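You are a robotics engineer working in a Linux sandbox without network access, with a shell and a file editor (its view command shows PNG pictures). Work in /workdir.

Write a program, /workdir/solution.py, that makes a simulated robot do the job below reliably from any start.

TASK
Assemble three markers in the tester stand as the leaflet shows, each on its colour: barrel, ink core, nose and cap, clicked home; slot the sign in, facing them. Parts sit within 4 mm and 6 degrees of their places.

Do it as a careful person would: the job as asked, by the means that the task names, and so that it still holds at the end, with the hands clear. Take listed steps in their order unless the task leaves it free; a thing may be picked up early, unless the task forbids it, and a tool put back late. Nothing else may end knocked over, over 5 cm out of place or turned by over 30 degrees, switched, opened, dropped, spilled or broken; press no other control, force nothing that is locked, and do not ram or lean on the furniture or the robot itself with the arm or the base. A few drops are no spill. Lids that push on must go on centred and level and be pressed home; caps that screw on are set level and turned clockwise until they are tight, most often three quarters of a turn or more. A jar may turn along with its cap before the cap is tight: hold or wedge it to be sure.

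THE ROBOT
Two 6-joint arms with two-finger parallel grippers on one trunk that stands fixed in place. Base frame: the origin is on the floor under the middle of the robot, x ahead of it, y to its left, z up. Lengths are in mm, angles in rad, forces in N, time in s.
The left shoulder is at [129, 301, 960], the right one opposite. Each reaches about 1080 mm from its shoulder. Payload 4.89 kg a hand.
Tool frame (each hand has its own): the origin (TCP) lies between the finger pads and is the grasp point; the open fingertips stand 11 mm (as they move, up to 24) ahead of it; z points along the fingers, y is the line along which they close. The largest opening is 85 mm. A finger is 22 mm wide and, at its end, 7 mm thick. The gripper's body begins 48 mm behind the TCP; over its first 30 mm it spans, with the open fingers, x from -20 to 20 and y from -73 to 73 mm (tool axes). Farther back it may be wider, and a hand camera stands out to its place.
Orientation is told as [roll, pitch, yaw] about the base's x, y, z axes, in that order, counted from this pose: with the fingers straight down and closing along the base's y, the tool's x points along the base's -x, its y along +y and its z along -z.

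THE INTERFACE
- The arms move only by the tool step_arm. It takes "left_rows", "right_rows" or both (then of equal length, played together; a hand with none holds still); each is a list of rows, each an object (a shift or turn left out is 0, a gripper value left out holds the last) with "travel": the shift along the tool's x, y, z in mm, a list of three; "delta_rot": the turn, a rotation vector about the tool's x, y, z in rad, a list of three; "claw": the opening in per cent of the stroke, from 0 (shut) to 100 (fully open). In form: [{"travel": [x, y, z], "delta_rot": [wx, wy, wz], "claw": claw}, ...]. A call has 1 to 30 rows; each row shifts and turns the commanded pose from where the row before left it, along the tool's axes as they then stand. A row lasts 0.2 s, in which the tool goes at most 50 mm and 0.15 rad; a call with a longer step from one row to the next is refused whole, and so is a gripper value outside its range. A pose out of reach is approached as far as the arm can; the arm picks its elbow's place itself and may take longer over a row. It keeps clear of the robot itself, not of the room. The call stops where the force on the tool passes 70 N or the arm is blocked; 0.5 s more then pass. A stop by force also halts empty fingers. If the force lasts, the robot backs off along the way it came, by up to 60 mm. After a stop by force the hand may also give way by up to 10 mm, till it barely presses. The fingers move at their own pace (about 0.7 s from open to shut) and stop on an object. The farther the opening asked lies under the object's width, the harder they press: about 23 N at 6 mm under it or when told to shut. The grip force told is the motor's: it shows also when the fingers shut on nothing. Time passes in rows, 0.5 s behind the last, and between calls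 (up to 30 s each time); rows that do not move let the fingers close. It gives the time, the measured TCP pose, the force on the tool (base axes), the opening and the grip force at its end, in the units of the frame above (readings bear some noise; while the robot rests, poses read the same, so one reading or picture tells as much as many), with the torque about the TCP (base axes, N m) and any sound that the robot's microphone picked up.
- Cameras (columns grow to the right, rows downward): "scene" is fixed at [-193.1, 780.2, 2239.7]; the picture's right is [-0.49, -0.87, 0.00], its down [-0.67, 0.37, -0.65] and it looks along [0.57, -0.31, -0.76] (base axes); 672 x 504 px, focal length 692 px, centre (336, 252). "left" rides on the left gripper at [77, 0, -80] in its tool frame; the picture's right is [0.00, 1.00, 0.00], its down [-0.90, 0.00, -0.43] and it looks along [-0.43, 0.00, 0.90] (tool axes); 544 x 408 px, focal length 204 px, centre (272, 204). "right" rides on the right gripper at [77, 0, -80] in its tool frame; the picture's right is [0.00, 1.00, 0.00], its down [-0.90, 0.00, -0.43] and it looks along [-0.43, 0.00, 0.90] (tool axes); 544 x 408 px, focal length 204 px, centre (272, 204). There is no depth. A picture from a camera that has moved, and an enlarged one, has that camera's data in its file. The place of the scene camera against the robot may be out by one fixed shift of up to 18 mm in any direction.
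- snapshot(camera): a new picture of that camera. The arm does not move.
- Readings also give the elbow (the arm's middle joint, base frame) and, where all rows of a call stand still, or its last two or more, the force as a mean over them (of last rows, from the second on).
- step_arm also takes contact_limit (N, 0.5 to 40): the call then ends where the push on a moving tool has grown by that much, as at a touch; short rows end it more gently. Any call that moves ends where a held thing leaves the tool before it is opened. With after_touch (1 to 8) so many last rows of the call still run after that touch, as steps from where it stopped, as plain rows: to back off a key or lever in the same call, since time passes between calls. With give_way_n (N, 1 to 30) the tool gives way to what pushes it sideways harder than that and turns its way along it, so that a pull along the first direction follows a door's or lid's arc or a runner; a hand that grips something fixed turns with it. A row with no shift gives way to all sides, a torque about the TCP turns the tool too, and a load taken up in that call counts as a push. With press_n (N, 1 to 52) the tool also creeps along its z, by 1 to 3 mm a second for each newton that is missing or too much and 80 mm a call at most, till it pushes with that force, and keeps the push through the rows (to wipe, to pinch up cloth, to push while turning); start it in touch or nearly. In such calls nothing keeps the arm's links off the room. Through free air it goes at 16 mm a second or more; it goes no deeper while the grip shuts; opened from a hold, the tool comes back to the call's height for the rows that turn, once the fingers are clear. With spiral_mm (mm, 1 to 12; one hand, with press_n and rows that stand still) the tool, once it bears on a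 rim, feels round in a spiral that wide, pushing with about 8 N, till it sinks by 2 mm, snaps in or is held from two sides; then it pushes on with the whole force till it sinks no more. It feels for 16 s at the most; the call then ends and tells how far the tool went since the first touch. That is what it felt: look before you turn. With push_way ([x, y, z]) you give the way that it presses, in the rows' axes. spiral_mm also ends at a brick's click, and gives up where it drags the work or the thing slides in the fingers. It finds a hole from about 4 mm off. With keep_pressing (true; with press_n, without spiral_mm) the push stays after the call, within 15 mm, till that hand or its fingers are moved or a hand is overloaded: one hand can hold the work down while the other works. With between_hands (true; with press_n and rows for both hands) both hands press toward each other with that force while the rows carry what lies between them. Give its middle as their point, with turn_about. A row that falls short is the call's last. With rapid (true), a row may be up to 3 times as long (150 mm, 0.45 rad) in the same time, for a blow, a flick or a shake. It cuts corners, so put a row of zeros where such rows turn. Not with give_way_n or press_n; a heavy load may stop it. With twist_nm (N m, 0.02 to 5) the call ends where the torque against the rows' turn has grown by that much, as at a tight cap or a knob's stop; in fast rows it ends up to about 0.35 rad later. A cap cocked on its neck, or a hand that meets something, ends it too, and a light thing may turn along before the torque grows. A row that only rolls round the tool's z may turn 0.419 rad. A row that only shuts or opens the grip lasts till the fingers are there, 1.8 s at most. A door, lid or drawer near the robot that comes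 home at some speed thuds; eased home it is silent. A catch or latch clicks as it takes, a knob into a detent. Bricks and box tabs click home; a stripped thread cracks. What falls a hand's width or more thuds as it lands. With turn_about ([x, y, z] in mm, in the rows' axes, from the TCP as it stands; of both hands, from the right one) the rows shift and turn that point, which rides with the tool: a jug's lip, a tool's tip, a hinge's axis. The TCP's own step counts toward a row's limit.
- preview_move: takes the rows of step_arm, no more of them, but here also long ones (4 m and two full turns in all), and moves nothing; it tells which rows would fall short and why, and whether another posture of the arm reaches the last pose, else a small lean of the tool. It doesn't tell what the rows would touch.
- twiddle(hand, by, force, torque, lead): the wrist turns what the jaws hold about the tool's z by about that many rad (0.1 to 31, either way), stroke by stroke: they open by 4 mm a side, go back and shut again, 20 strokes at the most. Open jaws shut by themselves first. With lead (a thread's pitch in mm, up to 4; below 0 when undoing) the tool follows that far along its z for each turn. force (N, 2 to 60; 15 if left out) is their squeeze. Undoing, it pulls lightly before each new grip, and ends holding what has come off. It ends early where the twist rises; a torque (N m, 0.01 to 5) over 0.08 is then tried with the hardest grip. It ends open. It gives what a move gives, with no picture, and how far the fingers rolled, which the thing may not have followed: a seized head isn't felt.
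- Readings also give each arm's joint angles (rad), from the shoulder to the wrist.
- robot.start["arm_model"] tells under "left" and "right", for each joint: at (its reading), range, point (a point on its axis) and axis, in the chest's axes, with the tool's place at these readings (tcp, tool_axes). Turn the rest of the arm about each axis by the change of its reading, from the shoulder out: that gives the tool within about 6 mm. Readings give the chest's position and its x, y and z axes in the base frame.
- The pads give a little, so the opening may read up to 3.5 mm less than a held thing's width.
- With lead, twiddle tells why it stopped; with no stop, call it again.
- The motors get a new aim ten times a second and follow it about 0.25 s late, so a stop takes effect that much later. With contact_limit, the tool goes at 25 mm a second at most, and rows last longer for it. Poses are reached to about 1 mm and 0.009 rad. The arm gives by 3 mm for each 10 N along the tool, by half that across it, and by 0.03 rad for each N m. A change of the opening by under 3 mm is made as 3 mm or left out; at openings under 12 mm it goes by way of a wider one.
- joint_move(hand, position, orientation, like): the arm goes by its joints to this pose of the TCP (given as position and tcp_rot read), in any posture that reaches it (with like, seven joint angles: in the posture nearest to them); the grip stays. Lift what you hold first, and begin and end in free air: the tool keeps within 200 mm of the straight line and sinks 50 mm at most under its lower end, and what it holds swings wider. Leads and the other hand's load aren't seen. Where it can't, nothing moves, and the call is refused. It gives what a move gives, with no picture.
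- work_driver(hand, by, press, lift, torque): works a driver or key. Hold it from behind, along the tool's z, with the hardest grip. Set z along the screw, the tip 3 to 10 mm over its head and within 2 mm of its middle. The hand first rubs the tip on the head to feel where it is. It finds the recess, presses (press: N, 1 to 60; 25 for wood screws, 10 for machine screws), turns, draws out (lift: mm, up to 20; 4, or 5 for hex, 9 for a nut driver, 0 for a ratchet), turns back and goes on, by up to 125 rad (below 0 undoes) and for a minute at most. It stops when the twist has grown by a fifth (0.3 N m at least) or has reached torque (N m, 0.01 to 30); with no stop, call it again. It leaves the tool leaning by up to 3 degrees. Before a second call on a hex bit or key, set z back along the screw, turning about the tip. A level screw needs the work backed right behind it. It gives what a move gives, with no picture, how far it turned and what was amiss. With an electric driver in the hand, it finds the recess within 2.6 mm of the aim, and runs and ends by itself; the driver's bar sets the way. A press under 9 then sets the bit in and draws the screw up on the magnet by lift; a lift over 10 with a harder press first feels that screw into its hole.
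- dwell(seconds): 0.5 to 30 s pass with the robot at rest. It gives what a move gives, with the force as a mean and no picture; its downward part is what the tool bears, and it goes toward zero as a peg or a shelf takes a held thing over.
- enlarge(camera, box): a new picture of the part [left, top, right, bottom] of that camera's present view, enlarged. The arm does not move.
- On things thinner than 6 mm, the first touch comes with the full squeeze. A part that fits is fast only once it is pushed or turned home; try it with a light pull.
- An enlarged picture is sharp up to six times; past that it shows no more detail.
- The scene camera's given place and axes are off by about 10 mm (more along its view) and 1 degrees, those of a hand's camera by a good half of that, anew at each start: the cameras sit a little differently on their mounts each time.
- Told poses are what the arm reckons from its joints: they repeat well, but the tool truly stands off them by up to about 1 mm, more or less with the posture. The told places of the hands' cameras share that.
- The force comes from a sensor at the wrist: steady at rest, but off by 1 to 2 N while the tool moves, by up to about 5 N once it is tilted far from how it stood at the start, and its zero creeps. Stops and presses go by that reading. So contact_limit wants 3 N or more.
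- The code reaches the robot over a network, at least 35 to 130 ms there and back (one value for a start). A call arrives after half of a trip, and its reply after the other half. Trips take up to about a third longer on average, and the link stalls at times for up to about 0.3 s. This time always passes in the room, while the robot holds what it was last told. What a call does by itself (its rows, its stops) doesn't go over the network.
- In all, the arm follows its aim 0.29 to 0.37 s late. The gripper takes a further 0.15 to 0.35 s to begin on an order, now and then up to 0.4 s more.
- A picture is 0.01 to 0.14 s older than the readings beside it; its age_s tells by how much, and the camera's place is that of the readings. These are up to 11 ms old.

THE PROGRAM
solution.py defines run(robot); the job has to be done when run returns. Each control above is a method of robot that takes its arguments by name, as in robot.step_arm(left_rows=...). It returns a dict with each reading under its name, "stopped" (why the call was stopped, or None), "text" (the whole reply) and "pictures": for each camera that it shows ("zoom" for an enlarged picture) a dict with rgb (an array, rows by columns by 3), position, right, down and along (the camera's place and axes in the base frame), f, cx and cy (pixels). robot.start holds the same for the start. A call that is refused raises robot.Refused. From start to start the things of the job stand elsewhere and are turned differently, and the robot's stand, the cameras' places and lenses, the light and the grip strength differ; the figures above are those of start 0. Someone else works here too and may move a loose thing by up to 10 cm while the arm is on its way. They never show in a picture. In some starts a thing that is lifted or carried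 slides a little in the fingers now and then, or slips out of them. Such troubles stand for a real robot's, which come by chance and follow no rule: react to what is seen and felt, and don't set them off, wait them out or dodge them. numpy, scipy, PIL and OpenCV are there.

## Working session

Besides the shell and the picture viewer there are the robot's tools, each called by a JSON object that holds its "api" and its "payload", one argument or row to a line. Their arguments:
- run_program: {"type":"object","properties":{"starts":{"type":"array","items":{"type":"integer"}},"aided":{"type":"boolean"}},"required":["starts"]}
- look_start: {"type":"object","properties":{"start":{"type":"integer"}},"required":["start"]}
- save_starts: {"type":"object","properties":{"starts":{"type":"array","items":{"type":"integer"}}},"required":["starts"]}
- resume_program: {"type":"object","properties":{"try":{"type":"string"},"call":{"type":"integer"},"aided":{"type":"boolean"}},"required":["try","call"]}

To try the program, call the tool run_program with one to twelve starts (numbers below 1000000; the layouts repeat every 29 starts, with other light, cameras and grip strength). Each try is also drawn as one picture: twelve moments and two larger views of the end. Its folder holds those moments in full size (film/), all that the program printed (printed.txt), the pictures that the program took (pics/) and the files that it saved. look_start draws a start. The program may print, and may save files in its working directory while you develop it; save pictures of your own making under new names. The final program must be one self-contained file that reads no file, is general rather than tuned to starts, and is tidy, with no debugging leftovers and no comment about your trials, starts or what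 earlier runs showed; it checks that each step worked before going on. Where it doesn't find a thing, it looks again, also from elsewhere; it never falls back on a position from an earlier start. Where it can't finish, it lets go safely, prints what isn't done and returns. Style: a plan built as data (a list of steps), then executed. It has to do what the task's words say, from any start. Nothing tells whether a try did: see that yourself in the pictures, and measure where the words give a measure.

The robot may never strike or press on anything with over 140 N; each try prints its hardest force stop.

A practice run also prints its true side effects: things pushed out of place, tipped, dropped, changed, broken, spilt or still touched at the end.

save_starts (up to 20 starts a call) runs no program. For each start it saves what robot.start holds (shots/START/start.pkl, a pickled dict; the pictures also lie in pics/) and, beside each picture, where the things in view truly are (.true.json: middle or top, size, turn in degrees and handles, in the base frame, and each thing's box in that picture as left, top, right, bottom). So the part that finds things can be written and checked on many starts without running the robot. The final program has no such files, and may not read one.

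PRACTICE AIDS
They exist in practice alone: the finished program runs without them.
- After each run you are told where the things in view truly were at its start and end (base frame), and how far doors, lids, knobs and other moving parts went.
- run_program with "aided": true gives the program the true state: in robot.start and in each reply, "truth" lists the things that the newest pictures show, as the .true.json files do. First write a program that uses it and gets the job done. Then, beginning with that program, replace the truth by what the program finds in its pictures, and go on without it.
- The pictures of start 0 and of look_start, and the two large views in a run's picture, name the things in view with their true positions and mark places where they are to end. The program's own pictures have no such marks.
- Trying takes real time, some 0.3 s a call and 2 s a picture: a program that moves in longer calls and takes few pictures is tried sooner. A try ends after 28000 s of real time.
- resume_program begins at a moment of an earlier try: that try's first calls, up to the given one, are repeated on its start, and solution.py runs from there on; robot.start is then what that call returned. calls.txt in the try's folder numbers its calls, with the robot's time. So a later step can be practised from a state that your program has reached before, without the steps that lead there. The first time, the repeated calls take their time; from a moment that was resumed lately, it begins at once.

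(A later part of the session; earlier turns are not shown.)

```bash
cd /workdir && cat src/b_vision.py
```

```text
# ------------------------------------------------------------------ seeing

# How purely a pixel shows each colour, and the level from which it counts as that colour.
TINTS = {
    'red': (lambda r, g, b: (r - g - 0.8 * np.abs(g - b)) / (r + 10), 0.3),
    'green': (lambda r, g, b: (g - np.maximum(r, 0.7 * b + 0.3 * r)) / np.minimum(g + 10, 80), 0.17),
    'blue': (lambda r, g, b: (b - 0.75 * g - 0.25 * r) / (b + 10), 0.25),
    'yellow': (lambda r, g, b: (g - b - np.abs(r - 1.15 * g)) / (g + 10), 0.35),
    'white': (lambda r, g, b: (np.minimum(g, b) - np.maximum(r - g, 0)) / 100, 0.6),
    'black': (lambda r, g, b: 1 - r / 60, 0.6),
}


def colour_cast(rgb):
    """The colour cast of a picture, from its grey surfaces."""
    rgb = rgb.astype(np.float32)
    level = rgb.mean(2)
    grey = (level > 40) & (level < 235) & (np.ptp(rgb, axis=2) < 0.3 * level)
    return np.median(rgb[grey] / level[grey][:, None], axis=0) if grey.any() else np.ones(3)


class View:
    """A picture with its camera, whose axes are the picture's right, down and along."""

    def __init__(self, rgb, camera, focal, centre):
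        self.rgb, self.camera, self.focal, self.centre = rgb, camera, focal, centre
        self.size = rgb.shape[:2]
        self.tints, self.labelled = {}, {}

    def project(self, points):
        local = self.camera.local(points)
        return self.centre + self.focal * local[..., :2] / np.maximum(local[..., 2:], 1)

    def rays(self, pixels):
        flat = (pixels - self.centre) / self.focal
        return np.concatenate([flat, np.ones_like(flat[..., :1])], -1) @ self.camera.frame.T

    def at_height(self, pixels, height):
        """Where the rays through these pixels meet a level plane."""
        eye, rays = self.camera.origin, self.rays(pixels)
        return eye + rays * (height - eye[2]) / np.minimum(rays[..., 2:], -0.05)

    def pixels_per_mm(self, point):
        return self.focal / max(self.camera.local(point)[2], 1)

    def within(self, pixels, margin=0):
        return ((pixels >= margin) & (pixels <= np.array(self.size[::-1]) - 1 - margin)).all(-1)

    def tint(self, colour):
        if colour not in self.tints:
            self.tints[colour] = TINTS[colour][0](*np.moveaxis(self.rgb, 2, 0))
        return self.tints[colour]

    def patches(self, colour):
        """The connected patches of a colour: their label picture, areas and middles."""
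        if colour not in self.labelled:
            mask = (self.tint(colour) > TINTS[colour][1]).astype(np.uint8)
            _, labels, stats, middles = cv2.connectedComponentsWithStats(mask, connectivity=4)
            self.labelled[colour] = labels, stats[:, cv2.CC_STAT_AREA], middles
        return self.labelled[colour]

    def spots(self, colour, height, least):
        """The middles of the patches that would cover so many square mm at a height."""
        _, areas, middles = self.patches(colour)
        return [middle for area, middle in zip(areas[1:], middles[1:])
                if area > max(20, least * self.pixels_per_mm(self.at_height(middle, height)) ** 2)]

    def edges(self, colour, pixels, normals, span):
        """How far along each normal the colour ends, and whether it was seen to end."""
        steps = np.arange(-span - 2, span + 2.01, 0.5)
        spots = pixels[:, None] + steps[:, None] * normals[:, None]
        tint, *rgb = (map_coordinates(plane, [spots[..., 1], spots[..., 0]], order=1, mode='nearest')
                      for plane in (self.tint(colour), *np.moveaxis(self.rgb, 2, 0)))
        fall = np.maximum(-gaussian_filter1d(tint, 2.5, order=1, mode='nearest'), 0)
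        strength = fall ** 2 * (np.gradient(rgb, axis=2) ** 2).sum(0)
        peak = steps[strength.argmax(1)]
        weight = strength * (np.abs(steps - peak[:, None]) <= 1.5) + 1e-12
        seen = (fall.max(1) > 0.012) & (np.abs(peak) <= span)
        return (weight * steps).sum(1) / weight.sum(1), seen


def paint(view, shape, pose):
    """The mask of a shape's surfaces, and the rim of each section in space."""
    eye_height = pose.local(view.camera.origin)[2]
    mask, rims = np.zeros(view.size, np.uint8), []
    for corners, surface in sorted(shape, key=lambda s: -abs(s.corners[:, 2].mean() - eye_height)):
        points = pose.at(corners)
        pixels = np.clip(view.project(points), -20000, 20000).astype(np.float32)
        hull = cv2.convexHull(pixels, returnPoints=False)[:, 0]
        cv2.fillConvexPoly(mask, np.int32(np.round(pixels[hull] * 16)), surface, shift=4)
        rims.append(points[hull])
    return mask, rims


def border(view, shape, pose):
    """Points in space at which a shape's colour ends, with outward normals in the picture."""
    mask, rims = paint(view, shape, pose)
    points, normals = [], []
    for rim in rims:
        rim = np.vstack([rim, rim[:1]])
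        lengths = np.linalg.norm(np.diff(rim, axis=0), axis=1)
        run = np.r_[0, np.cumsum(lengths)]
        pitch = 2.5 / view.pixels_per_mm(rim.mean(0))
        marks = np.arange(pitch / 2, run[-1] - pitch / 2, pitch)
        before, here, after = (np.stack([np.interp(marks + lead * pitch, run, c) for c in rim.T], 1)
                               for lead in (-0.4, 0, 0.4))
        tangents = view.project(after) - view.project(before)
        points.append(here)
        normals.append(tangents[:, ::-1] * [1, -1] / (np.hypot(*tangents.T)[:, None] + 1e-9))
    points, normals = np.vstack(points), np.vstack(normals)
    pixels = view.project(points)
    inner, outer = (map_coordinates(mask, (pixels + lead * normals).T[::-1], order=0).astype(int)
                    for lead in (-1.5, 1.5))
    keep = (inner + outer == COLOURED) & view.within(pixels, 4)
    return points[keep], (normals * (inner - outer)[:, None])[keep]


def overlap(view, colour, shape, pose):
    """How well a shape explains the colour patches that it touches, from 0 to 1."""
    mask, rims = paint(view, shape, pose)
    if view.within(view.project(np.vstack(rims))).mean() < 0.8:
        return 0.0
    labels, areas, _ = view.patches(colour)
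    covered, shaded = (np.bincount(labels[mask == surface], minlength=len(areas))
                       for surface in (COLOURED, SHADED))
    return covered[1:].sum() / max(covered[0] + (areas - shaded)[1:][covered[1:] > 0].sum(), 1)


def refine(views, colour, shape, start, shift, turn=(0, 0, 0), pivot=(0, 0, 0), using=None,
           spans=(4, 2, 1)):
    """Fit a shape's outline to the colour edges in the views.

    shift and turn (about pivot) are the likely errors of start, in its own axes; using
    picks the outline's points that count; spans are the distances searched, pass by pass.
    Returns the pose and the share of the outline that lies on an edge.
    """
    slack = np.maximum(np.r_[shift, turn], 1e-5)
    pose, change, share = start, np.zeros(6), 0.0
    for span in spans:
        slopes, gaps, total = [], [], 0
        for view in views:
            points, normals = border(view, shape, pose)
            keep = using(pose.local(points)) if using else np.ones(len(points), bool)
            if not keep.any():
                continue
            points, normals, total = points[keep], normals[keep], total + keep.sum()
            scale, pixels = view.pixels_per_mm(points.mean(0)), view.project(points)
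            offsets, seen = view.edges(colour, pixels, normals, max(span * scale, 2))
            slope = np.stack([((view.project(points + axis) - pixels) * normals).sum(1)
                              for axis in start.frame.T], 1) / scale
            levers = (points - pose.at(pivot)) @ start.frame
            slopes.append(np.c_[slope, np.cross(levers, slope)][seen])
            gaps.append(offsets[seen] / scale)
        if sum(map(len, gaps)) < 3:
            return start, 0.0
        slopes, gaps, step = np.vstack(slopes), np.concatenate(gaps), np.zeros(6)
        for width in np.geomspace(2 * span, span / 4, 7):
            weight = 400 / len(gaps) / (1 + ((gaps - slopes @ step) / width) ** 2) ** 2
            step = np.linalg.solve((slopes.T * weight) @ slopes + np.diag(slack ** -2),
                                   (slopes.T * weight) @ gaps - change / slack ** 2)
        change += step
        pose = start @ offset(*(change[:3] + pivot), turn=change[3:]) @ offset(*np.negative(pivot))
        share = (np.abs(gaps - slopes @ step) < 0.6).sum() / total
    return pose, share


def best_first(scored):
    return sorted(scored, key=lambda item: -item[0])


def coloured_centres(shape):
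    return [section.corners.mean(0) for section in shape if section.surface == COLOURED]


def search(view, colour, shape, height, frames, turn=(0, 0, 0)):
    """The (overlap, pose) pairs of a shape with its origin at this height, the best first."""
    centres, found = coloured_centres(shape), []
    for middle in view.spots(colour, height, 40):
        guesses = [Pose(view.at_height(middle, height + (frame @ centre)[2]) - frame @ centre, frame)
                   for frame in frames for centre in centres]
        scores = [overlap(view, colour, shape, guess) for guess in guesses]
        for best in np.argsort(scores)[::-1][:2]:
            if scores[best] > 0.25:
                level = 10 * (np.abs(guesses[best].frame[2]) < 0.7)
                pose, _ = refine([view], colour, shape, guesses[best], level, turn,
                                 np.mean(centres, 0), spans=(8, 4, 2))
                found.append((overlap(view, colour, shape, pose), pose))
    return best_first(found)


def lumps(views, colour, cells):
    """The middles of the largest bodies of a colour in a block of cells, from views round it."""
    solid = np.isfinite(cells[..., 0])
    for view in views:
        pixels = view.project(cells[solid])
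        solid[solid] = map_coordinates(view.patches(colour)[0], pixels.T[::-1], order=0) > 0
    bodies, _ = label(solid)
    sizes = np.bincount(bodies.ravel())[1:]
    return [cells[bodies == body + 1].mean(0) for body in np.argsort(-sizes)[:3] if sizes[body] > 40]


def cover(view, colour, shape, pose):
    """The share of a shape's coloured surface at which the view shows that colour."""
    inside = paint(view, shape, pose)[0] == COLOURED
    return np.count_nonzero(view.patches(colour)[0][inside]) / max(inside.sum(), 1)


def match_loose(views, colour, shape, guess, using=None, standing=False):
    """How well a shape matches the views near a rough guess, from 0 to 1, and its pose there."""
    shift, turn = ((10, 10, 0), (0, 0, 0)) if standing else ((10, 10, 10), (0.3, 0.3, 0))
    pose, share = refine(views, colour, shape, guess, shift, turn, np.mean(coloured_centres(shape), 0),
                         using, spans=(8, 5, 3, 2, 1))
    return share * min(cover(view, colour, shape, pose) for view in views), pose


def search_loose(views, colour, shape, cells):
    """The (match, pose) pairs of a shape that lies anyhow within a block of cells."""
    frames = [turned(heading * UP) @ turned(tilt * Y) for tilt in np.arange(7) * np.pi / 6
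              for heading in np.arange(12 if np.sin(tilt) > 0.1 else 1) * np.pi / 6]
    centres, found = coloured_centres(shape), []
    for point in lumps(views, colour, cells):
        guesses = [Pose(point - frame @ centre, frame) for frame in frames for centre in centres]
        guesses.sort(key=lambda guess: -sum(overlap(view, colour, shape, guess) for view in views))
        matches = best_first(match_loose(views, colour, shape, guess @ offset(z=along))
                             for guess, along in product(guesses[:4], (0, -10, 10)))
        best = matches[0][1]
        flipped = best @ offset(z=2 * best.local(point)[2], turn=np.pi * Y)
        found += matches + [match_loose(views, colour, shape, flipped)]
    return found


def mouth_light(views, pose):
    """How bright the mouth of a cap in this pose is against its outside; 1 if it does not show."""
    ratios = []
    for view in views:
        mask, light = paint(view, CAP.shape + CAP_MOUTH, pose)[0], view.rgb.sum(2)
        if np.count_nonzero(mask == SHADED) > 40:
            ratios.append(np.median(light[mask == SHADED]) / np.median(light[mask == COLOURED]))
    return np.mean(ratios or [1])


def solve_mount(views, stand, places):
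    """The camera's error on its mount and the stand's pose, from views of the empty rings.

    Also returns the scatter of the rings' edges round that solution.
    """
    edges = []
    for view, colour in product(views, COLOURS):
        matches = search(view, colour, RING, stand.origin[2], [stand.frame])
        if not matches:
            continue
        ring, share = refine([view], colour, RING, matches[0][1], (20, 20, 20))
        if share > 0.6:
            points, normals = border(view, RING, ring)
            pixels = view.project(points)
            offsets, seen = view.edges(colour, pixels, normals, 3)
            outer = np.linalg.norm(points - ring.origin, axis=1) > (RING_OUTER + RING_INNER) / 2
            edges.append((view, colour, (pixels + offsets[:, None] * normals)[seen], outer[seen]))
    if len(edges) < 2 * len(views):
        return offset(), stand, np.inf

    def poses(x):
        return offset(*x[:3], turn=x[3:6]), stand @ offset(*x[6:9], turn=x[9] * UP)

    def misfit(x):
        error, base = poses(x)
        gaps = []
        for view, colour, pixels, outer in edges:
            centre = base.at(places[colour] * Y)
            true_view = View(view.rgb, view.camera @ error, view.focal, view.centre)
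            radii = np.linalg.norm(true_view.at_height(pixels, centre[2]) - centre, axis=1)
            gaps.append(radii - np.where(outer, RING_OUTER + x[10], RING_INNER + x[11]))
        return np.concatenate(gaps)

    fit = least_squares(misfit, np.zeros(12), loss='soft_l1', f_scale=0.2, x_scale='jac')
    return (*poses(fit.x), np.percentile(np.abs(fit.fun), 95))
```

```bash
cd /workdir && cat src/c_hand.py
```

```text
# ------------------------------------------------------------------ the hand

STROKE, TIP_AHEAD, FINGER_HALF_WIDTH = 85, 24, 11
WRIST_BEHIND, WRIST_LINK, WRIST_ASIDE = 242, 100, 134
EASY_STRETCH, FULL_STRETCH = 803, 815


class Trouble(Exception):
    """Something did not go as it should."""


class Lost(Trouble):
    """The thing that was held is no longer in the fingers."""


def tip_drop(frame):
    """How far the lowest corner of the nearly shut fingers lies under the tool point."""
    return TIP_AHEAD * abs(frame[2, 2]) + FINGER_HALF_WIDTH * abs(frame[2, 0])


def hand_points(opening):
    """Points of the fingertips, and of the hand behind them, in the tool's axes."""
    half = opening / 2
    tips = [grid((-FINGER_HALF_WIDTH, FINGER_HALF_WIDTH), (side * half, side * (half + 7)), (0, TIP_AHEAD))
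            for side in (-1, 1)]
    rest = [grid((-x, x), (-y, y), z) for x, y, z in (
        (9, half + 14, (-12, 10)), (12, half + 24, (-48, -14)), (20, half + 35, (-78, -48)),
        (39, 45, (-180, -78)), (55, 55, (-300, -180)))]
    camera = grid((40, 100), (-25, 25), (-110, -62))
    return np.vstack(tips), np.vstack(rest + [camera])


class Hand:
    """One arm with its gripper and camera. Every move starts from the measured pose."""

    def __init__(self, robot, side):
        self.robot, self.side = robot, side
        start = robot.start
        self.snaps = 0
        self.read(start)
        self.shoulder = (np.array(start['chest position'])
                         + np.array(start['arm_model'][side]['point'][0]) @ np.array(start['chest axes']))
        picture = start['pictures'][side]
        self.lens = picture['f'], np.array([picture['cx'], picture['cy']]), picture['rgb'].shape[1::-1]
        self.told_mount = self.pose.inverse() @ self.camera_of(picture)
        self.mount = self.told_mount
        self.cast = colour_cast(picture['rgb'])

    @staticmethod
    def camera_of(picture):
        return Pose(np.array(picture['position'], float),
                    frame_of(np.array(picture['along'], float), np.array(picture['down'], float)))

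    def read(self, reply):
        angles = reply[self.side + '_tcp_rot']
        self.pose = Pose(np.array(reply[self.side + '_position'], float),
                         Rotation.from_euler('xyz', angles).as_matrix() @ FINGERS_DOWN)
        self.opening = reply[self.side + '_grip_width']
        self.snaps += any(line.startswith('heard') and ('snap' in line or 'click' in line)
                          for line in reply['text'].splitlines())

    def play(self, rows, **options):
        """Run the rows; returns whether they ran to their end."""
        for first in range(0, len(rows), 30):
            reply = self.robot.step_arm(**{self.side + '_rows': rows[first:first + 30]}, **options)
            self.read(reply)
            if 'left the tool' in str(reply['stopped']):
                raise Lost('what was held has left the fingers')
            if reply['stopped']:
                return False
        return True

    def stretch(self, pose):
        """How far the wrist lies from the shoulder at this pose of the tool."""
        wrist = pose.at(-WRIST_BEHIND * UP) - self.shoulder
        heading = (np.arctan2(wrist[1], wrist[0])
                   + np.arcsin(min(WRIST_ASIDE / np.hypot(*wrist[:2]), 1)))
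        aside = turned(heading * UP) @ Y
        link = unit(np.cross(pose.frame[:, 2], aside))
        return np.linalg.norm(wrist + WRIST_ASIDE * aside - WRIST_LINK * link)

    def reachable(self, pose):
        """The pose, drawn towards the shoulder as far as the arm needs."""
        while self.stretch(pose) > EASY_STRETCH:
            pose = pose.shifted(10 * unit(self.shoulder - pose.origin) * [1, 1, 0])
        return pose

    def rows_along(self, way, step, about=offset()):
        """Rows through the tool's poses; the pose `about`, which rides with it, goes straight."""
        rows, last = [], self.pose
        for pose in way:
            start, end = last @ about, pose @ about
            turn = turn_between(start.frame, end.frame)
            count = int(1 + max(np.linalg.norm(pose.origin - last.origin) / step,
                                np.linalg.norm(turn) / 0.13))
            for share in np.linspace(0, 1, count + 1)[1:]:
                here = Pose(start.origin + share * (end.origin - start.origin),
                            start.frame @ turned(share * turn)) @ about.inverse()
                rows.append({'travel': last.local(here.origin).tolist(),
                             'delta_rot': turn_between(last.frame, here.frame).tolist()})
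                last = here
        return rows

    def move(self, *way, step=40, opening=None):
        """Go through free air from pose to pose and come to rest."""
        if max(map(self.stretch, way)) > FULL_STRETCH:
            raise Trouble('a place that the hand has to go to is out of reach')
        for stage in (way, way[-1:], way[-1:]):
            rows = self.rows_along(stage, step) + [{'travel': [0, 0, 0]}] * 2
            if opening is not None:
                rows[0]['claw'] = 100 * opening / STROKE
            if not self.play(rows):
                raise Trouble('a move was stopped on its way')
            if np.linalg.norm(self.pose.origin - way[-1].origin) < 3.5:
                return
        raise Trouble('the arm does not get to where it is sent')

    def rise(self, height, step=25):
        """Go up to a height, if the hand is under it, as straight as the reach allows."""
        if self.pose.origin[2] < height - 2:
            above = self.pose.shifted((height - self.pose.origin[2]) * UP)
            self.move(above if self.stretch(above) < FULL_STRETCH else self.reachable(above), step=step)

    def settle(self, pose, about=offset(), tolerance=0.55):
        """Move, then trim the place until the pose `about`, riding with the tool, is exact."""
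        self.move(pose, step=15)
        for _ in range(4):
            error = pose.at(about.origin) - self.pose.at(about.origin)
            twist = turn_between(self.pose.frame, pose.frame)
            twist *= np.abs(twist) > 0.006
            if np.hypot(*error[:2]) < tolerance and abs(error[2]) < 0.8 and not twist.any():
                return
            travel = self.pose.frame.T @ error - np.cross(twist, about.origin)
            self.play([{'travel': (0.7 * travel).tolist(), 'delta_rot': (0.7 * twist).tolist()}]
                      + [{'travel': [0, 0, 0]}] * 2)

    def feel(self, pose, limit=4, step=3, about=offset()):
        """Go slowly and stop at a touch; returns whether the way was free."""
        return self.play(self.rows_along([pose], step, about), contact_limit=limit)

    def press(self, force, rows=10):
        """Push straight down."""
        self.play([{'travel': [0, 0, 0]}] * rows, press_n=force,
                  push_way=(self.pose.frame.T @ -UP).tolist())

    def grip(self, opening):
        self.play([{'claw': 100 * opening / STROKE}])

    def look(self, points, margin):
        """A picture, enlarged to show one or more points with a margin round them."""
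        focal, centre, size = self.lens
        local = (self.pose @ self.mount).local(np.atleast_2d(points))
        scale = focal / np.maximum(local[:, 2:], 30)
        low, high = ((local[:, :2] - margin) * scale).min(0), ((local[:, :2] + margin) * scale).max(0)
        box = np.array(size) * np.clip(((high - low) / size).max(), 1 / 6, 1)
        corner = np.clip(centre + (low + high - box) / 2, 0, size - box)
        picture = self.robot.enlarge(camera=self.side,
                                     box=[int(v) for v in (*corner, *(corner + box))])['pictures']['zoom']
        self.pose = Pose(self.pose.origin, self.camera_of(picture).frame @ self.told_mount.frame.T)
        rgb = cv2.GaussianBlur(picture['rgb'].astype(np.float32), (0, 0), 0.8) / self.cast
        return View(rgb, self.pose @ self.mount, picture['f'],
                    np.array([picture['cx'], picture['cy']]) - 0.5)

    def aimed(self, point, frame, distance, rise=0.0):
        """The tool pose that puts a point this far before the camera, `rise` over its axis."""
        ray = self.mount.at(distance * unit(np.array([0, -rise, 1])))
        return Pose(point - frame @ ray, frame)
```

```bash
cd /workdir && sed -n 1,420p src/d_job.py
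```

```text
# ------------------------------------------------------------------ the job

# Heights of the tool point over the stand's top: clear of the sign, and for looking round.
CRUISE, LOOKOUT = 185, 250
# Parts are carried along a lane before the stand, their feet just clear of the racks and pegs.
LANE, LOW = -65, -9
# Where to look for the stand, from the left shoulder, and for other things, from the stand.
STAND_LOOKOUTS = [(600, -120, 100), (720, -120, 100), (600, -400, 100), (600, 160, 100), (400, -120, 100)]
KIT_LOOKOUTS = [(-90, 240), (-90, -240), (-90, 0), (-230, 150), (-230, -150), (40, 200), (40, -200),
                (-90, 450), (-90, -450), (-330, 0)]
# From where to look at a loose part, in pairs: so far beyond it, and so far to either side.
CLOSE_LOOKOUTS = [(-10, 120), (60, 60)]
# Turns round a thing from which to look at it, since glare may hide it from one side.
SWINGS = (0, 0.6, -0.6)
# Views of the rings for the camera's mount: turn of the tool, distance, shift along the row.
MOUNT_VIEWS = [((0, 0, 0), 280, 110), ((0, 0, 0), 280, -110), ((0, 0, 0), 190, 0),
               ((0, 0, 1.4), 200, 0), ((0, 0, -1.4), 200, 0), ((0, -0.4, 0), 190, 0),
               ((0.25, 0, 0), 190, 0)]
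# Where to try in turn when a part does not go in at the place that was measured.
NUDGES = [(0, 0), (0, 0), (0.9, 0), (-0.9, 0), (0, 0.9), (0, -0.9), (1.8, 0), (-1.8, 0),
          (1.2, 1.2), (-1.2, -1.2), (1.2, -1.2), (-1.2, 1.2)]
# The same for the sign: across the slot, and towards its end.
SIGN_NUDGES = [(0, 0), (0, 1), (0, 0), (0.6, 1), (-0.6, 1), (0, 2), (1.2, 1), (-1.2, 1), (0, 0)]
# How far the sign is drawn up out of its holder, and the tool's slants to choose from.
SIGN_LIFT, SIGN_SLANTS = 34, np.arange(0.1, 0.45, 0.05)
# For loose parts: the free middle of the board, from the stand; the height from which the
# fingers feel their way down; and the angles to try between the tool and the part's axis.
CLEARING, APPROACH = -115, 50
LEANS = (0, 0.2, 0.4, 0.6, 0.8, 0.95, 1.2, np.pi / 2, 1.95, 2.35)

# A direct grip is one in which the part can be seated without being laid down again.
Grip = namedtuple('Grip', 'part tool opening direct')


class Job:
    def __init__(self, robot):
        self.hand, self.spare_hand = Hand(robot, 'left'), Hand(robot, 'right')
        self.stand = None                       # the stand's pose
        self.places = {}                        # each ring's place along the stand
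        self.fitted = {colour: [] for colour in COLOURS}
        self.overviews = []
        self.hold = None                        # the held thing's pose in the tool's axes
        self.taken_at = None                    # the tool's pose when it was taken
        self.emptied = []                       # the poses in which stored parts stood

    # -------------------------------------------------------------- looking round

    def level(self, height):
        return self.stand.origin[2] + height

    def at_level(self, pose, height):
        return pose.shifted((self.level(height) - pose.origin[2]) * UP)

    def place(self, colour):
        return self.stand @ offset(y=self.places[colour])

    def at_stand(self, point):
        """Whether a point lies on the stand or right behind it."""
        x, y, _ = self.stand.local(point)
        return x > -STAND_FRONT and abs(y) < STAND_HALF_LENGTH + 25

    def travel(self, pose, opening=None):
        """Go to a pose by way of a height that clears the kit."""
        self.hand.rise(min(self.level(CRUISE), pose.origin[2]))
        self.hand.move(pose, opening=opening)

    def overview(self, point, swing=0, slant=0.35):
        """A wide, slanting picture of a point's surroundings, which is also kept."""
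        frame = self.stand.frame @ turned(swing * UP) @ turned(-slant * Y) @ FINGERS_DOWN
        self.travel(self.hand.reachable(self.hand.aimed(point, frame, 380, rise=0.2)),
                    None if self.hold else STROKE)
        self.overviews = [self.hand.look(point, 150)] + self.overviews[:3]
        return self.overviews[0]

    def look_round(self, near=None, count=None):
        """Wide pictures of the table, one by one; from a point outwards if one is given."""
        points = [self.stand.at((x, y, -30)) for x, y in KIT_LOOKOUTS]
        if near is not None:
            points = [near] + sorted(points, key=lambda point: np.linalg.norm(point - near))
        return map(self.overview, points[:count])

    def spot_stand(self, view, height):
        """Take the stand's pose from a view, if three places stand in a row in it."""
        options = [[pose.origin for score, pose
                    in search(view, colour, station(self.fitted[colour]), height, [np.eye(3)])[:4]
                    if score > 0.45] for colour in COLOURS]
        for rings in map(np.array, product(*options)):
            middle = rings.mean(0)
            frame = frame_of(UP, np.linalg.svd(rings - middle)[2][0])
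            if frame[:, 0] @ (middle - self.hand.shoulder) < 0:
                frame = frame @ turned(np.pi * UP)
            across, along, _ = ((rings - middle) @ frame).T
            if np.abs(across).max() < 4 and np.abs(np.sort(along) / RING_PITCH - [-1, 0, 1]).max() < 0.12:
                if self.stand is None:
                    eye = view.camera.origin
                    middle = eye + (middle - eye) * 2 * RING_PITCH / np.ptp(along)
                self.stand = Pose(middle, frame)
                self.places = dict(zip(COLOURS, np.round(along / RING_PITCH) * RING_PITCH))
                return True
        return False

    def find_stand_again(self):
        for view in self.look_round(self.stand.origin):
            if self.spot_stand(view, self.level(0)):
                return
        raise Trouble('the stand is not to be seen')

    def measure_place(self, colour):
        """The pose of what stands in a place, with the stand's pose brought up to date."""
        shape, guess = station(self.fitted[colour]), self.place(colour)
        top = max(corners[:, 2].max() for corners, _ in shape)
        view = self.hand.look(guess.at([0 * UP, top * UP]), 26)
        for shift in product((0, -4, 4), repeat=2):
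            ring, share = refine([view], colour, shape, guess @ offset(*shift), (4, 4, 0), spans=(3, 2, 1),
                                 using=lambda p: np.hypot(p[:, 0], p[:, 1]) > RING_OUTER - 1)
            if share > 0.7:
                break
        else:
            return None
        self.stand = self.stand.shifted(ring.origin - guess.origin)
        if not self.fitted[colour]:
            return ring
        return refine([view], colour, shape, ring, (0.6, 0.6, 0.3), (0.01, 0.01, 0),
                      using=lambda p: p[:, 2] > 35, spans=(2.5, 1))[0]

    # -------------------------------------------------------------- getting ready

    def park(self):
        """Take the right hand out of the way."""
        spare = self.spare_hand
        spare.move(Pose(spare.shoulder + [390, -30, 140], FINGERS_DOWN))

    def find_stand(self):
        hand = self.hand
        for spot in STAND_LOOKOUTS:
            hand.rise(hand.shoulder[2] + spot[2])
            hand.move(Pose(hand.shoulder + spot, FINGERS_DOWN), opening=STROKE)
            ahead = hand.pose.origin + [120, 0, -260]
            view = hand.look(ahead, 200)
            if any(self.spot_stand(view, view.camera.origin[2] - depth)
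                   for depth in (340, 290, 400, 250, 470)):
                return
        raise Trouble('the stand is not to be seen')

    def calibrate(self):
        """Find how the camera sits on the hand, and the stand's exact pose with it."""
        hand = self.hand
        for _ in range(3):
            views = []
            for turn, distance, shift in MOUNT_VIEWS:
                frame = self.stand.frame @ turned(turn) @ FINGERS_DOWN
                hand.move(hand.reachable(hand.aimed(self.stand.at(shift * Y), frame, distance)))
                views.append(hand.look(self.stand.origin, 85))
            error, stand, scatter = solve_mount(views, self.stand, self.places)
            if scatter < 0.6:
                hand.mount, self.stand = hand.mount @ error, stand
                return
            self.find_stand_again()
        raise Trouble('the views of the rings do not agree')

    # -------------------------------------------------------------- markers

    def spot_part(self, view, part, colour):
        """The places at which a view seems to show this part standing, the likeliest first."""
        matches = {kind.name: search(view, colour, cut(kind.shape, kind.hidden),
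                                     self.level(kind.stored), [self.stand.frame])
                   for kind in PARTS if abs(kind.length - part.length) < 15}
        return [pose for score, pose in matches[part.name]
                if score > 0.55 and not self.at_stand(pose.origin) and not any(
                    rival > score and np.linalg.norm(other.origin - pose.origin) < 35
                    for found in matches.values() for rival, other in found)]

    def hover_height(self, part):
        """The height of a part's foot over its place at which the camera sees both."""
        return max(part.entry + 35, 55)

    def pace(self, part):
        """The step per row at which a part is carried: the more slender, the slower."""
        return 0.8 * part.width

    def reaches_place(self, part, colour, grip):
        """Whether a part held with the tool at this pose in its axes gets over its place."""
        hover = self.place(colour) @ offset(x=8, z=self.hover_height(part))
        return self.hand.stretch(hover @ grip) < EASY_STRETCH

    def grip_for(self, part, pose, colour):
        """The tool's pose in a stored part's axes, leaning as little as the reach allows."""
        for lean in np.arange(0, 0.75, 0.05):
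            frame = turned(-lean * Y) @ FINGERS_DOWN
            grip = Pose(np.array([-15 * np.sin(lean), 0, part.tips + tip_drop(frame)]), frame)
            if (self.reaches_place(part, colour, grip)
                    and self.hand.stretch(self.at_level(pose @ grip, CRUISE)) < EASY_STRETCH):
                return grip
        return None

    def close_on(self, part, pose, tool):
        """Go down round a part and grip it; returns whether it is held."""
        hand, opening = self.hand, self.hand.opening
        if not hand.feel(tool, limit=6, step=5):
            return False
        hand.settle(tool, tolerance=0.7)
        hand.grip(0)
        if abs(hand.opening - part.width) > 3.5:
            hand.grip(opening)
            return False
        self.hold, self.taken_at = tool.inverse() @ pose, tool
        return True

    def take(self, part, colour, pose):
        """Take a stored part after two closer looks; returns whether it is held."""
        hand = self.hand
        grip = self.grip_for(part, pose, colour)
        if grip is None:
            return False
        hand.rise(self.level(CRUISE))
        for height, margin in ((CRUISE, 50), (part.stored + part.length + TIP_AHEAD + 16, 38)):
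            hand.move(self.at_level(pose @ grip, height), opening=part.width + 20)
            view, before = hand.look(pose.at(0.6 * part.length * UP), margin), pose
            pose, share = refine([view], colour, cut(part.shape, part.hidden), pose, (4, 4, 0.3),
                                 (0.003, 0.003, 0), part.length * UP,
                                 using=lambda p: p[:, 2] > 1.2 * part.hidden - 1)
            if share < 0.65:
                return False
        return np.linalg.norm(pose.origin - before.origin) < 1.5 and self.close_on(part, pose, pose @ grip)

    def come_before(self, part, colour, *feet):
        """Take the held part, by way of these places of its foot, up to the front of its place."""
        feet += ((LANE, self.places[colour], self.hover_height(part)),)
        self.hand.move(*(self.stand @ offset(*foot) @ self.hold.inverse() for foot in feet),
                       step=self.pace(part))

    def carry(self, part, colour):
        """Lift a part off its rack or peg and take it low over the board to the stand."""
        side = np.sign(self.stand.local(self.hand.pose.origin)[1])
        self.hand.move(self.hand.pose.shifted((LOW - self.foot_height()) * UP), step=10)
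        self.come_before(part, colour, (LANE, side * (STAND_HALF_LENGTH + 25), LOW),
                         (LANE, self.places[colour], LOW))

    def fetch_stored(self, part, colour):
        """Bring a part from its rack or peg, seen in the wide pictures at hand or in new ones."""
        store = self.stand.at((-90, 240 * np.sign(part.row), -30))
        views = (self.overview(store, swing) for swing in SWINGS)
        for view in chain(self.overviews, views, self.look_round(count=3)):
            for pose in self.spot_part(view, part, colour):
                if self.take(part, colour, pose):
                    self.emptied.append(self.taken_at @ self.hold)
                    self.carry(part, colour)
                    return True
        return False

    # -------------------------------------------------------------- loose parts

    def match_obscured(self, views, part, colour):
        """The (match, pose) pairs of a part in the spots where its outline does not show whole.

        It may stand before the dot of its colour, stick askew in its place or be back in its rack.
        """
        before_dot = self.place(colour) @ offset(-STAND_FRONT - part.width / 2 - 2, 0, BOARD)
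        matches = [match_loose(views, colour, part.shape, before_dot, lambda p: p[:, 0] < 0, standing=True)]
        if part.hidden:
            shape = cut(part.shape, part.hidden)
            askew = [self.place(colour) @ offset(z=part.entry - 6, turn=tilt * turned(heading * UP) @ X)
                     for tilt in (0.15, 0.33) for heading in np.arange(12) * np.pi / 6]
            askew.sort(key=lambda guess: -sum(cover(view, colour, shape, guess) for view in views))
            matches += [match_loose(views, colour, shape, guess, lambda p: p[:, 2] > part.hidden + 3)
                        for guess in askew[:3] + self.emptied[-1:]]
        return matches

    def may_rest(self, part, colour, pose):
        """Whether a loose part can be in a pose: neither in the board nor in its own marker."""
        x, y, z = self.place(colour).local(pose.at(part.length / 2 * UP))
        ends = pose.at([0 * UP, part.length * UP])
        return self.clearance(ends, np.array(BLOCKS[:1])) > -5 and (np.hypot(x, y) > 10 or z > part.entry)

    def measure_loose(self, part, colour, point, lookout):
        """The pose of a part that lies or stands anyhow near a point, or None."""
        hand, views = self.hand, []
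        hand.rise(self.level(CRUISE))
        for side in (-1, 1):
            above = Pose(point, self.stand.frame) @ offset(lookout[0], side * lookout[1])
            above = self.at_level(above @ Pose(np.zeros(3), FINGERS_DOWN), CRUISE + 20)
            hand.move(hand.reachable(above), opening=STROKE)
            views.append(hand.look([point, point + (part.length + 30) * UP], 85))
        cells = point + np.moveaxis(np.mgrid[-90:90:3, -90:90:3, -21:130:3], 0, -1)
        x, y, z = np.moveaxis(self.place(colour).local(cells), -1, 0)
        cells[(np.hypot(x, y) < RING_OUTER + 2) & (z < part.entry + 12)] = np.nan
        for match, pose in (best_first(search_loose(views, colour, part.shape, cells))
                            + best_first(self.match_obscured(views, part, colour))):
            if match > 0.55 and self.may_rest(part, colour, pose):
                upright_cap = part is CAP and abs(pose.frame[2, 2]) > 0.7
                if upright_cap and mouth_light(views, end_over_end(CAP, pose)) < mouth_light(views, pose):
                    return match_loose(views, colour, CAP.shape, end_over_end(CAP, pose))[1]
                return pose
        return None

    def find_loose(self, part, colour, near):
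        """The pose of a part that is neither stored nor in its place, sought from a point outwards."""
        height = self.level(BOARD + 10)
        for lookout in CLOSE_LOOKOUTS:
            tried = []
            for view in self.look_round(near):
                points = [view.at_height(spot, height) for spot in view.spots(colour, height, 150)]
                points = [point for point in points
                          if all(np.linalg.norm(point - other) > 25 for other in tried)]
                for point in sorted(points, key=lambda point: np.linalg.norm(point - near))[:4]:
                    tried.append(point)
                    pose = self.measure_loose(part, colour, point, lookout)
                    if pose:
                        return pose
        raise Trouble('it is nowhere to be seen')

    def obstacles(self, middle):
        """Blocks round all that stands on the table now, but for the part with this middle."""
        vacant = [(middle, 10)] + [(pose.origin, 35) for pose in self.emptied]
        standing = [(0, self.places[colour], part.seat + part.length)
                    for colour in COLOURS for part in self.fitted[colour]]
        standing += [(x, part.row, part.stored + part.length) for x, part in product(STORES, PARTS)
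                     if all(np.linalg.norm(self.stand.local(point)[:2] - [x, part.row]) > radius
                            for point, radius in vacant)]
        return np.array(BLOCKS + [(x - 12, x + 12, y - 12, y + 12, top) for x, y, top in standing])

    def clearance(self, points, blocks):
        """How far the lowest of these points lies over the table and the blocks on it."""
        (x, y, z), (x0, x1, y0, y1, top) = self.stand.local(points).T, blocks.T[..., None]
        over = (x0 - 2 < x) & (x < x1 + 2) & (y0 - 2 < y) & (y < y1 + 2)
        return (z - np.where(over, top, TABLE).max(0)).min()

    def clear_grip(self, point, frame, opening, blocks, aside=0):
        """The tool's pose with a point between its pads and the hand clear of the blocks, or None."""
        tips, rest = hand_points(opening)
        tool = Pose(point - frame @ [aside, 0, 12], frame)
        tool = tool.shifted(max(1.5 - self.clearance(tool.at(tips), blocks), 0) * UP)
        aside, _, deep = tool.local(point)
        if (abs(aside) > 9.5 or deep > 22 or self.clearance(tool.at(rest), blocks) < 1
                or max(self.hand.stretch(tool.shifted(rise * UP)) for rise in (0, APPROACH)) > FULL_STRETCH):
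            return None
        return tool

    def loose_grips(self, part, colour, pose):
        """The ways to grip a loose part, the best first."""
        axis, blocks, grips = pose.frame[:, 2], self.obstacles(pose.at(part.length / 2 * UP)), []
        level = np.cross(UP, axis) if abs(axis[2]) < 0.99 else self.stand.frame[:, 1]
        in_open = abs(self.stand.local(pose.at(waist(part) * UP))[1]) < 75
        for lean, spin, flip in product(LEANS, np.arange(24) * np.pi / 12, (0, np.pi)):
            spun = Pose(pose.origin, frame_of(axis, level) @ turned(spin * UP))
            frame = spun.frame @ turned(-lean * Y) @ FINGERS_DOWN @ turned(flip * UP)
            slant, facing = np.arccos(np.clip(-frame[2, 2], -1, 1)), frame[:, 1] @ self.stand.frame[:, 1]
            if slant > 0.95 or abs(frame[2, 1]) > 0.3 or facing < -0.75:
                continue
            best = part.tips - 1.5 + 12 * abs(np.cos(lean)) + FINGER_HALF_WIDTH * np.sin(lean)
            heights = [best] + [part.length / 2, 5, min(part.length - 5, part.ledge + 4)] * (lean > 0.7)
            for height, gap, aside in product(heights, (12, 6), (0, 5, -5)):
                tool = self.clear_grip(spun.at(height * UP), frame, part.width + gap, blocks, aside)
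                if tool is None:
                    continue
                direct = (height == best and not flip and lean < 1
                          and self.reaches_place(part, colour, spun.inverse() @ tool))
                if direct or lean > 0.7:
                    cost = (slant + 0.5 * lean * direct + 3 * abs(frame[2, 1]) - 0.2 * facing - gap / 12
                            + abs(height - best) / 100 + abs(aside) / 10
                            - 2 * (direct and (in_open or slant < 0.45)))
                    grips.append((-cost, Grip(spun, tool, part.width + gap, direct)))
                    break
        return [grip for _, grip in best_first(grips)]

    def come_over(self, tool, opening):
        """Bring the hand from above to a little over a low pose."""
        hand = self.hand
        hand.move(hand.reachable(self.at_level(tool, CRUISE)), opening=opening)
        hand.move(tool.shifted(APPROACH * UP), step=25)

    def shove(self, part, pose):
        """Push a part that the fingers cannot get round by one end, out towards the open board."""
        hand, middle = self.hand, pose.at(part.length / 2 * UP)
        blocks, shoves = self.obstacles(middle), []
        outwards = unit((self.stand.at((CLEARING, 0, 0)) - middle) * [1, 1, 0])
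        axis = pose.frame[:, 2] if abs(pose.frame[2, 2]) < 0.9 else self.stand.frame[:, 1]
        for sense, lean, aside in product((1, -1), (0, 0.2, 0.4, 0.6), (0, 4, 8)):
            along = sense * unit(axis * [1, 1, 0])
            across = unit(outwards - along * (along @ outwards))
            closing = along * np.sign(along @ self.stand.frame[:, 1])
            frame = frame_of(-np.cos(lean) * UP - np.sin(lean) * across, closing)
            start = middle - (part.length / 2 + 18) * along + aside * across
            way = 60 * along + 20 * across
            tool = self.clear_grip(start, frame, 0, blocks)
            if tool and all(self.clear_grip(start + share * way, frame, 0, blocks) for share in (0.3, 0.6, 1)):
                shoves.append((way @ outwards / 100 - lean - aside / 20, tool, way))
        if not shoves:
            raise Trouble('it lies where the fingers cannot get at it')
        _, tool, way = best_first(shoves)[0]
        self.come_over(tool, 0)
        if hand.feel(tool, limit=6, step=5):
            hand.feel(tool.shifted(way), limit=6, step=4)
        hand.move(hand.pose.shifted(APPROACH * UP), step=10)

    def lies_as_seen(self, part, colour, pose):
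        """Whether a look from close by still finds a part in this pose."""
        view = self.hand.look(pose.at([0 * UP, part.length * UP]), 22)
        return refine([view], colour, part.shape, pose, (1, 1, 1), (0.02, 0.02, 0), part.length / 2 * UP,
                      spans=(2.5, 1.5, 1))[1] > 0.4

    def bring_to_clearing(self, frame):
        """Lift what is held, take it over the free middle of the board and turn the tool there."""
        hand = self.hand
        x, y, _ = self.stand.local(hand.pose.origin)
        height = 70 if x < -STAND_FRONT and abs(y) < STAND_HALF_LENGTH + 35 else CRUISE
        hand.move(hand.pose.shifted(25 * UP), step=10)
        over = self.stand.at((CLEARING, 0, height))
        hand.move(hand.reachable(self.at_level(hand.pose, height)), Pose(over, hand.pose.frame),
                  Pose(over, frame), step=25)

    def lay_down(self, part):
        """Lay the held part on the board, square to the stand; returns where its foot lies."""
        hand = self.hand
        middle = self.stand @ offset(CLEARING, 0, BOARD + part.width / 2)
        poses = [middle @ offset(turn=heading * UP) @ offset(-waist(part), turn=np.pi / 2 * Y)
                 for heading in (np.pi / 2, -np.pi / 2)]
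        tool = min((pose @ self.hold.inverse() for pose in poses),
                   key=lambda tool: np.linalg.norm(turn_between(hand.pose.frame, tool.frame)))
        self.bring_to_clearing(tool.frame)
```

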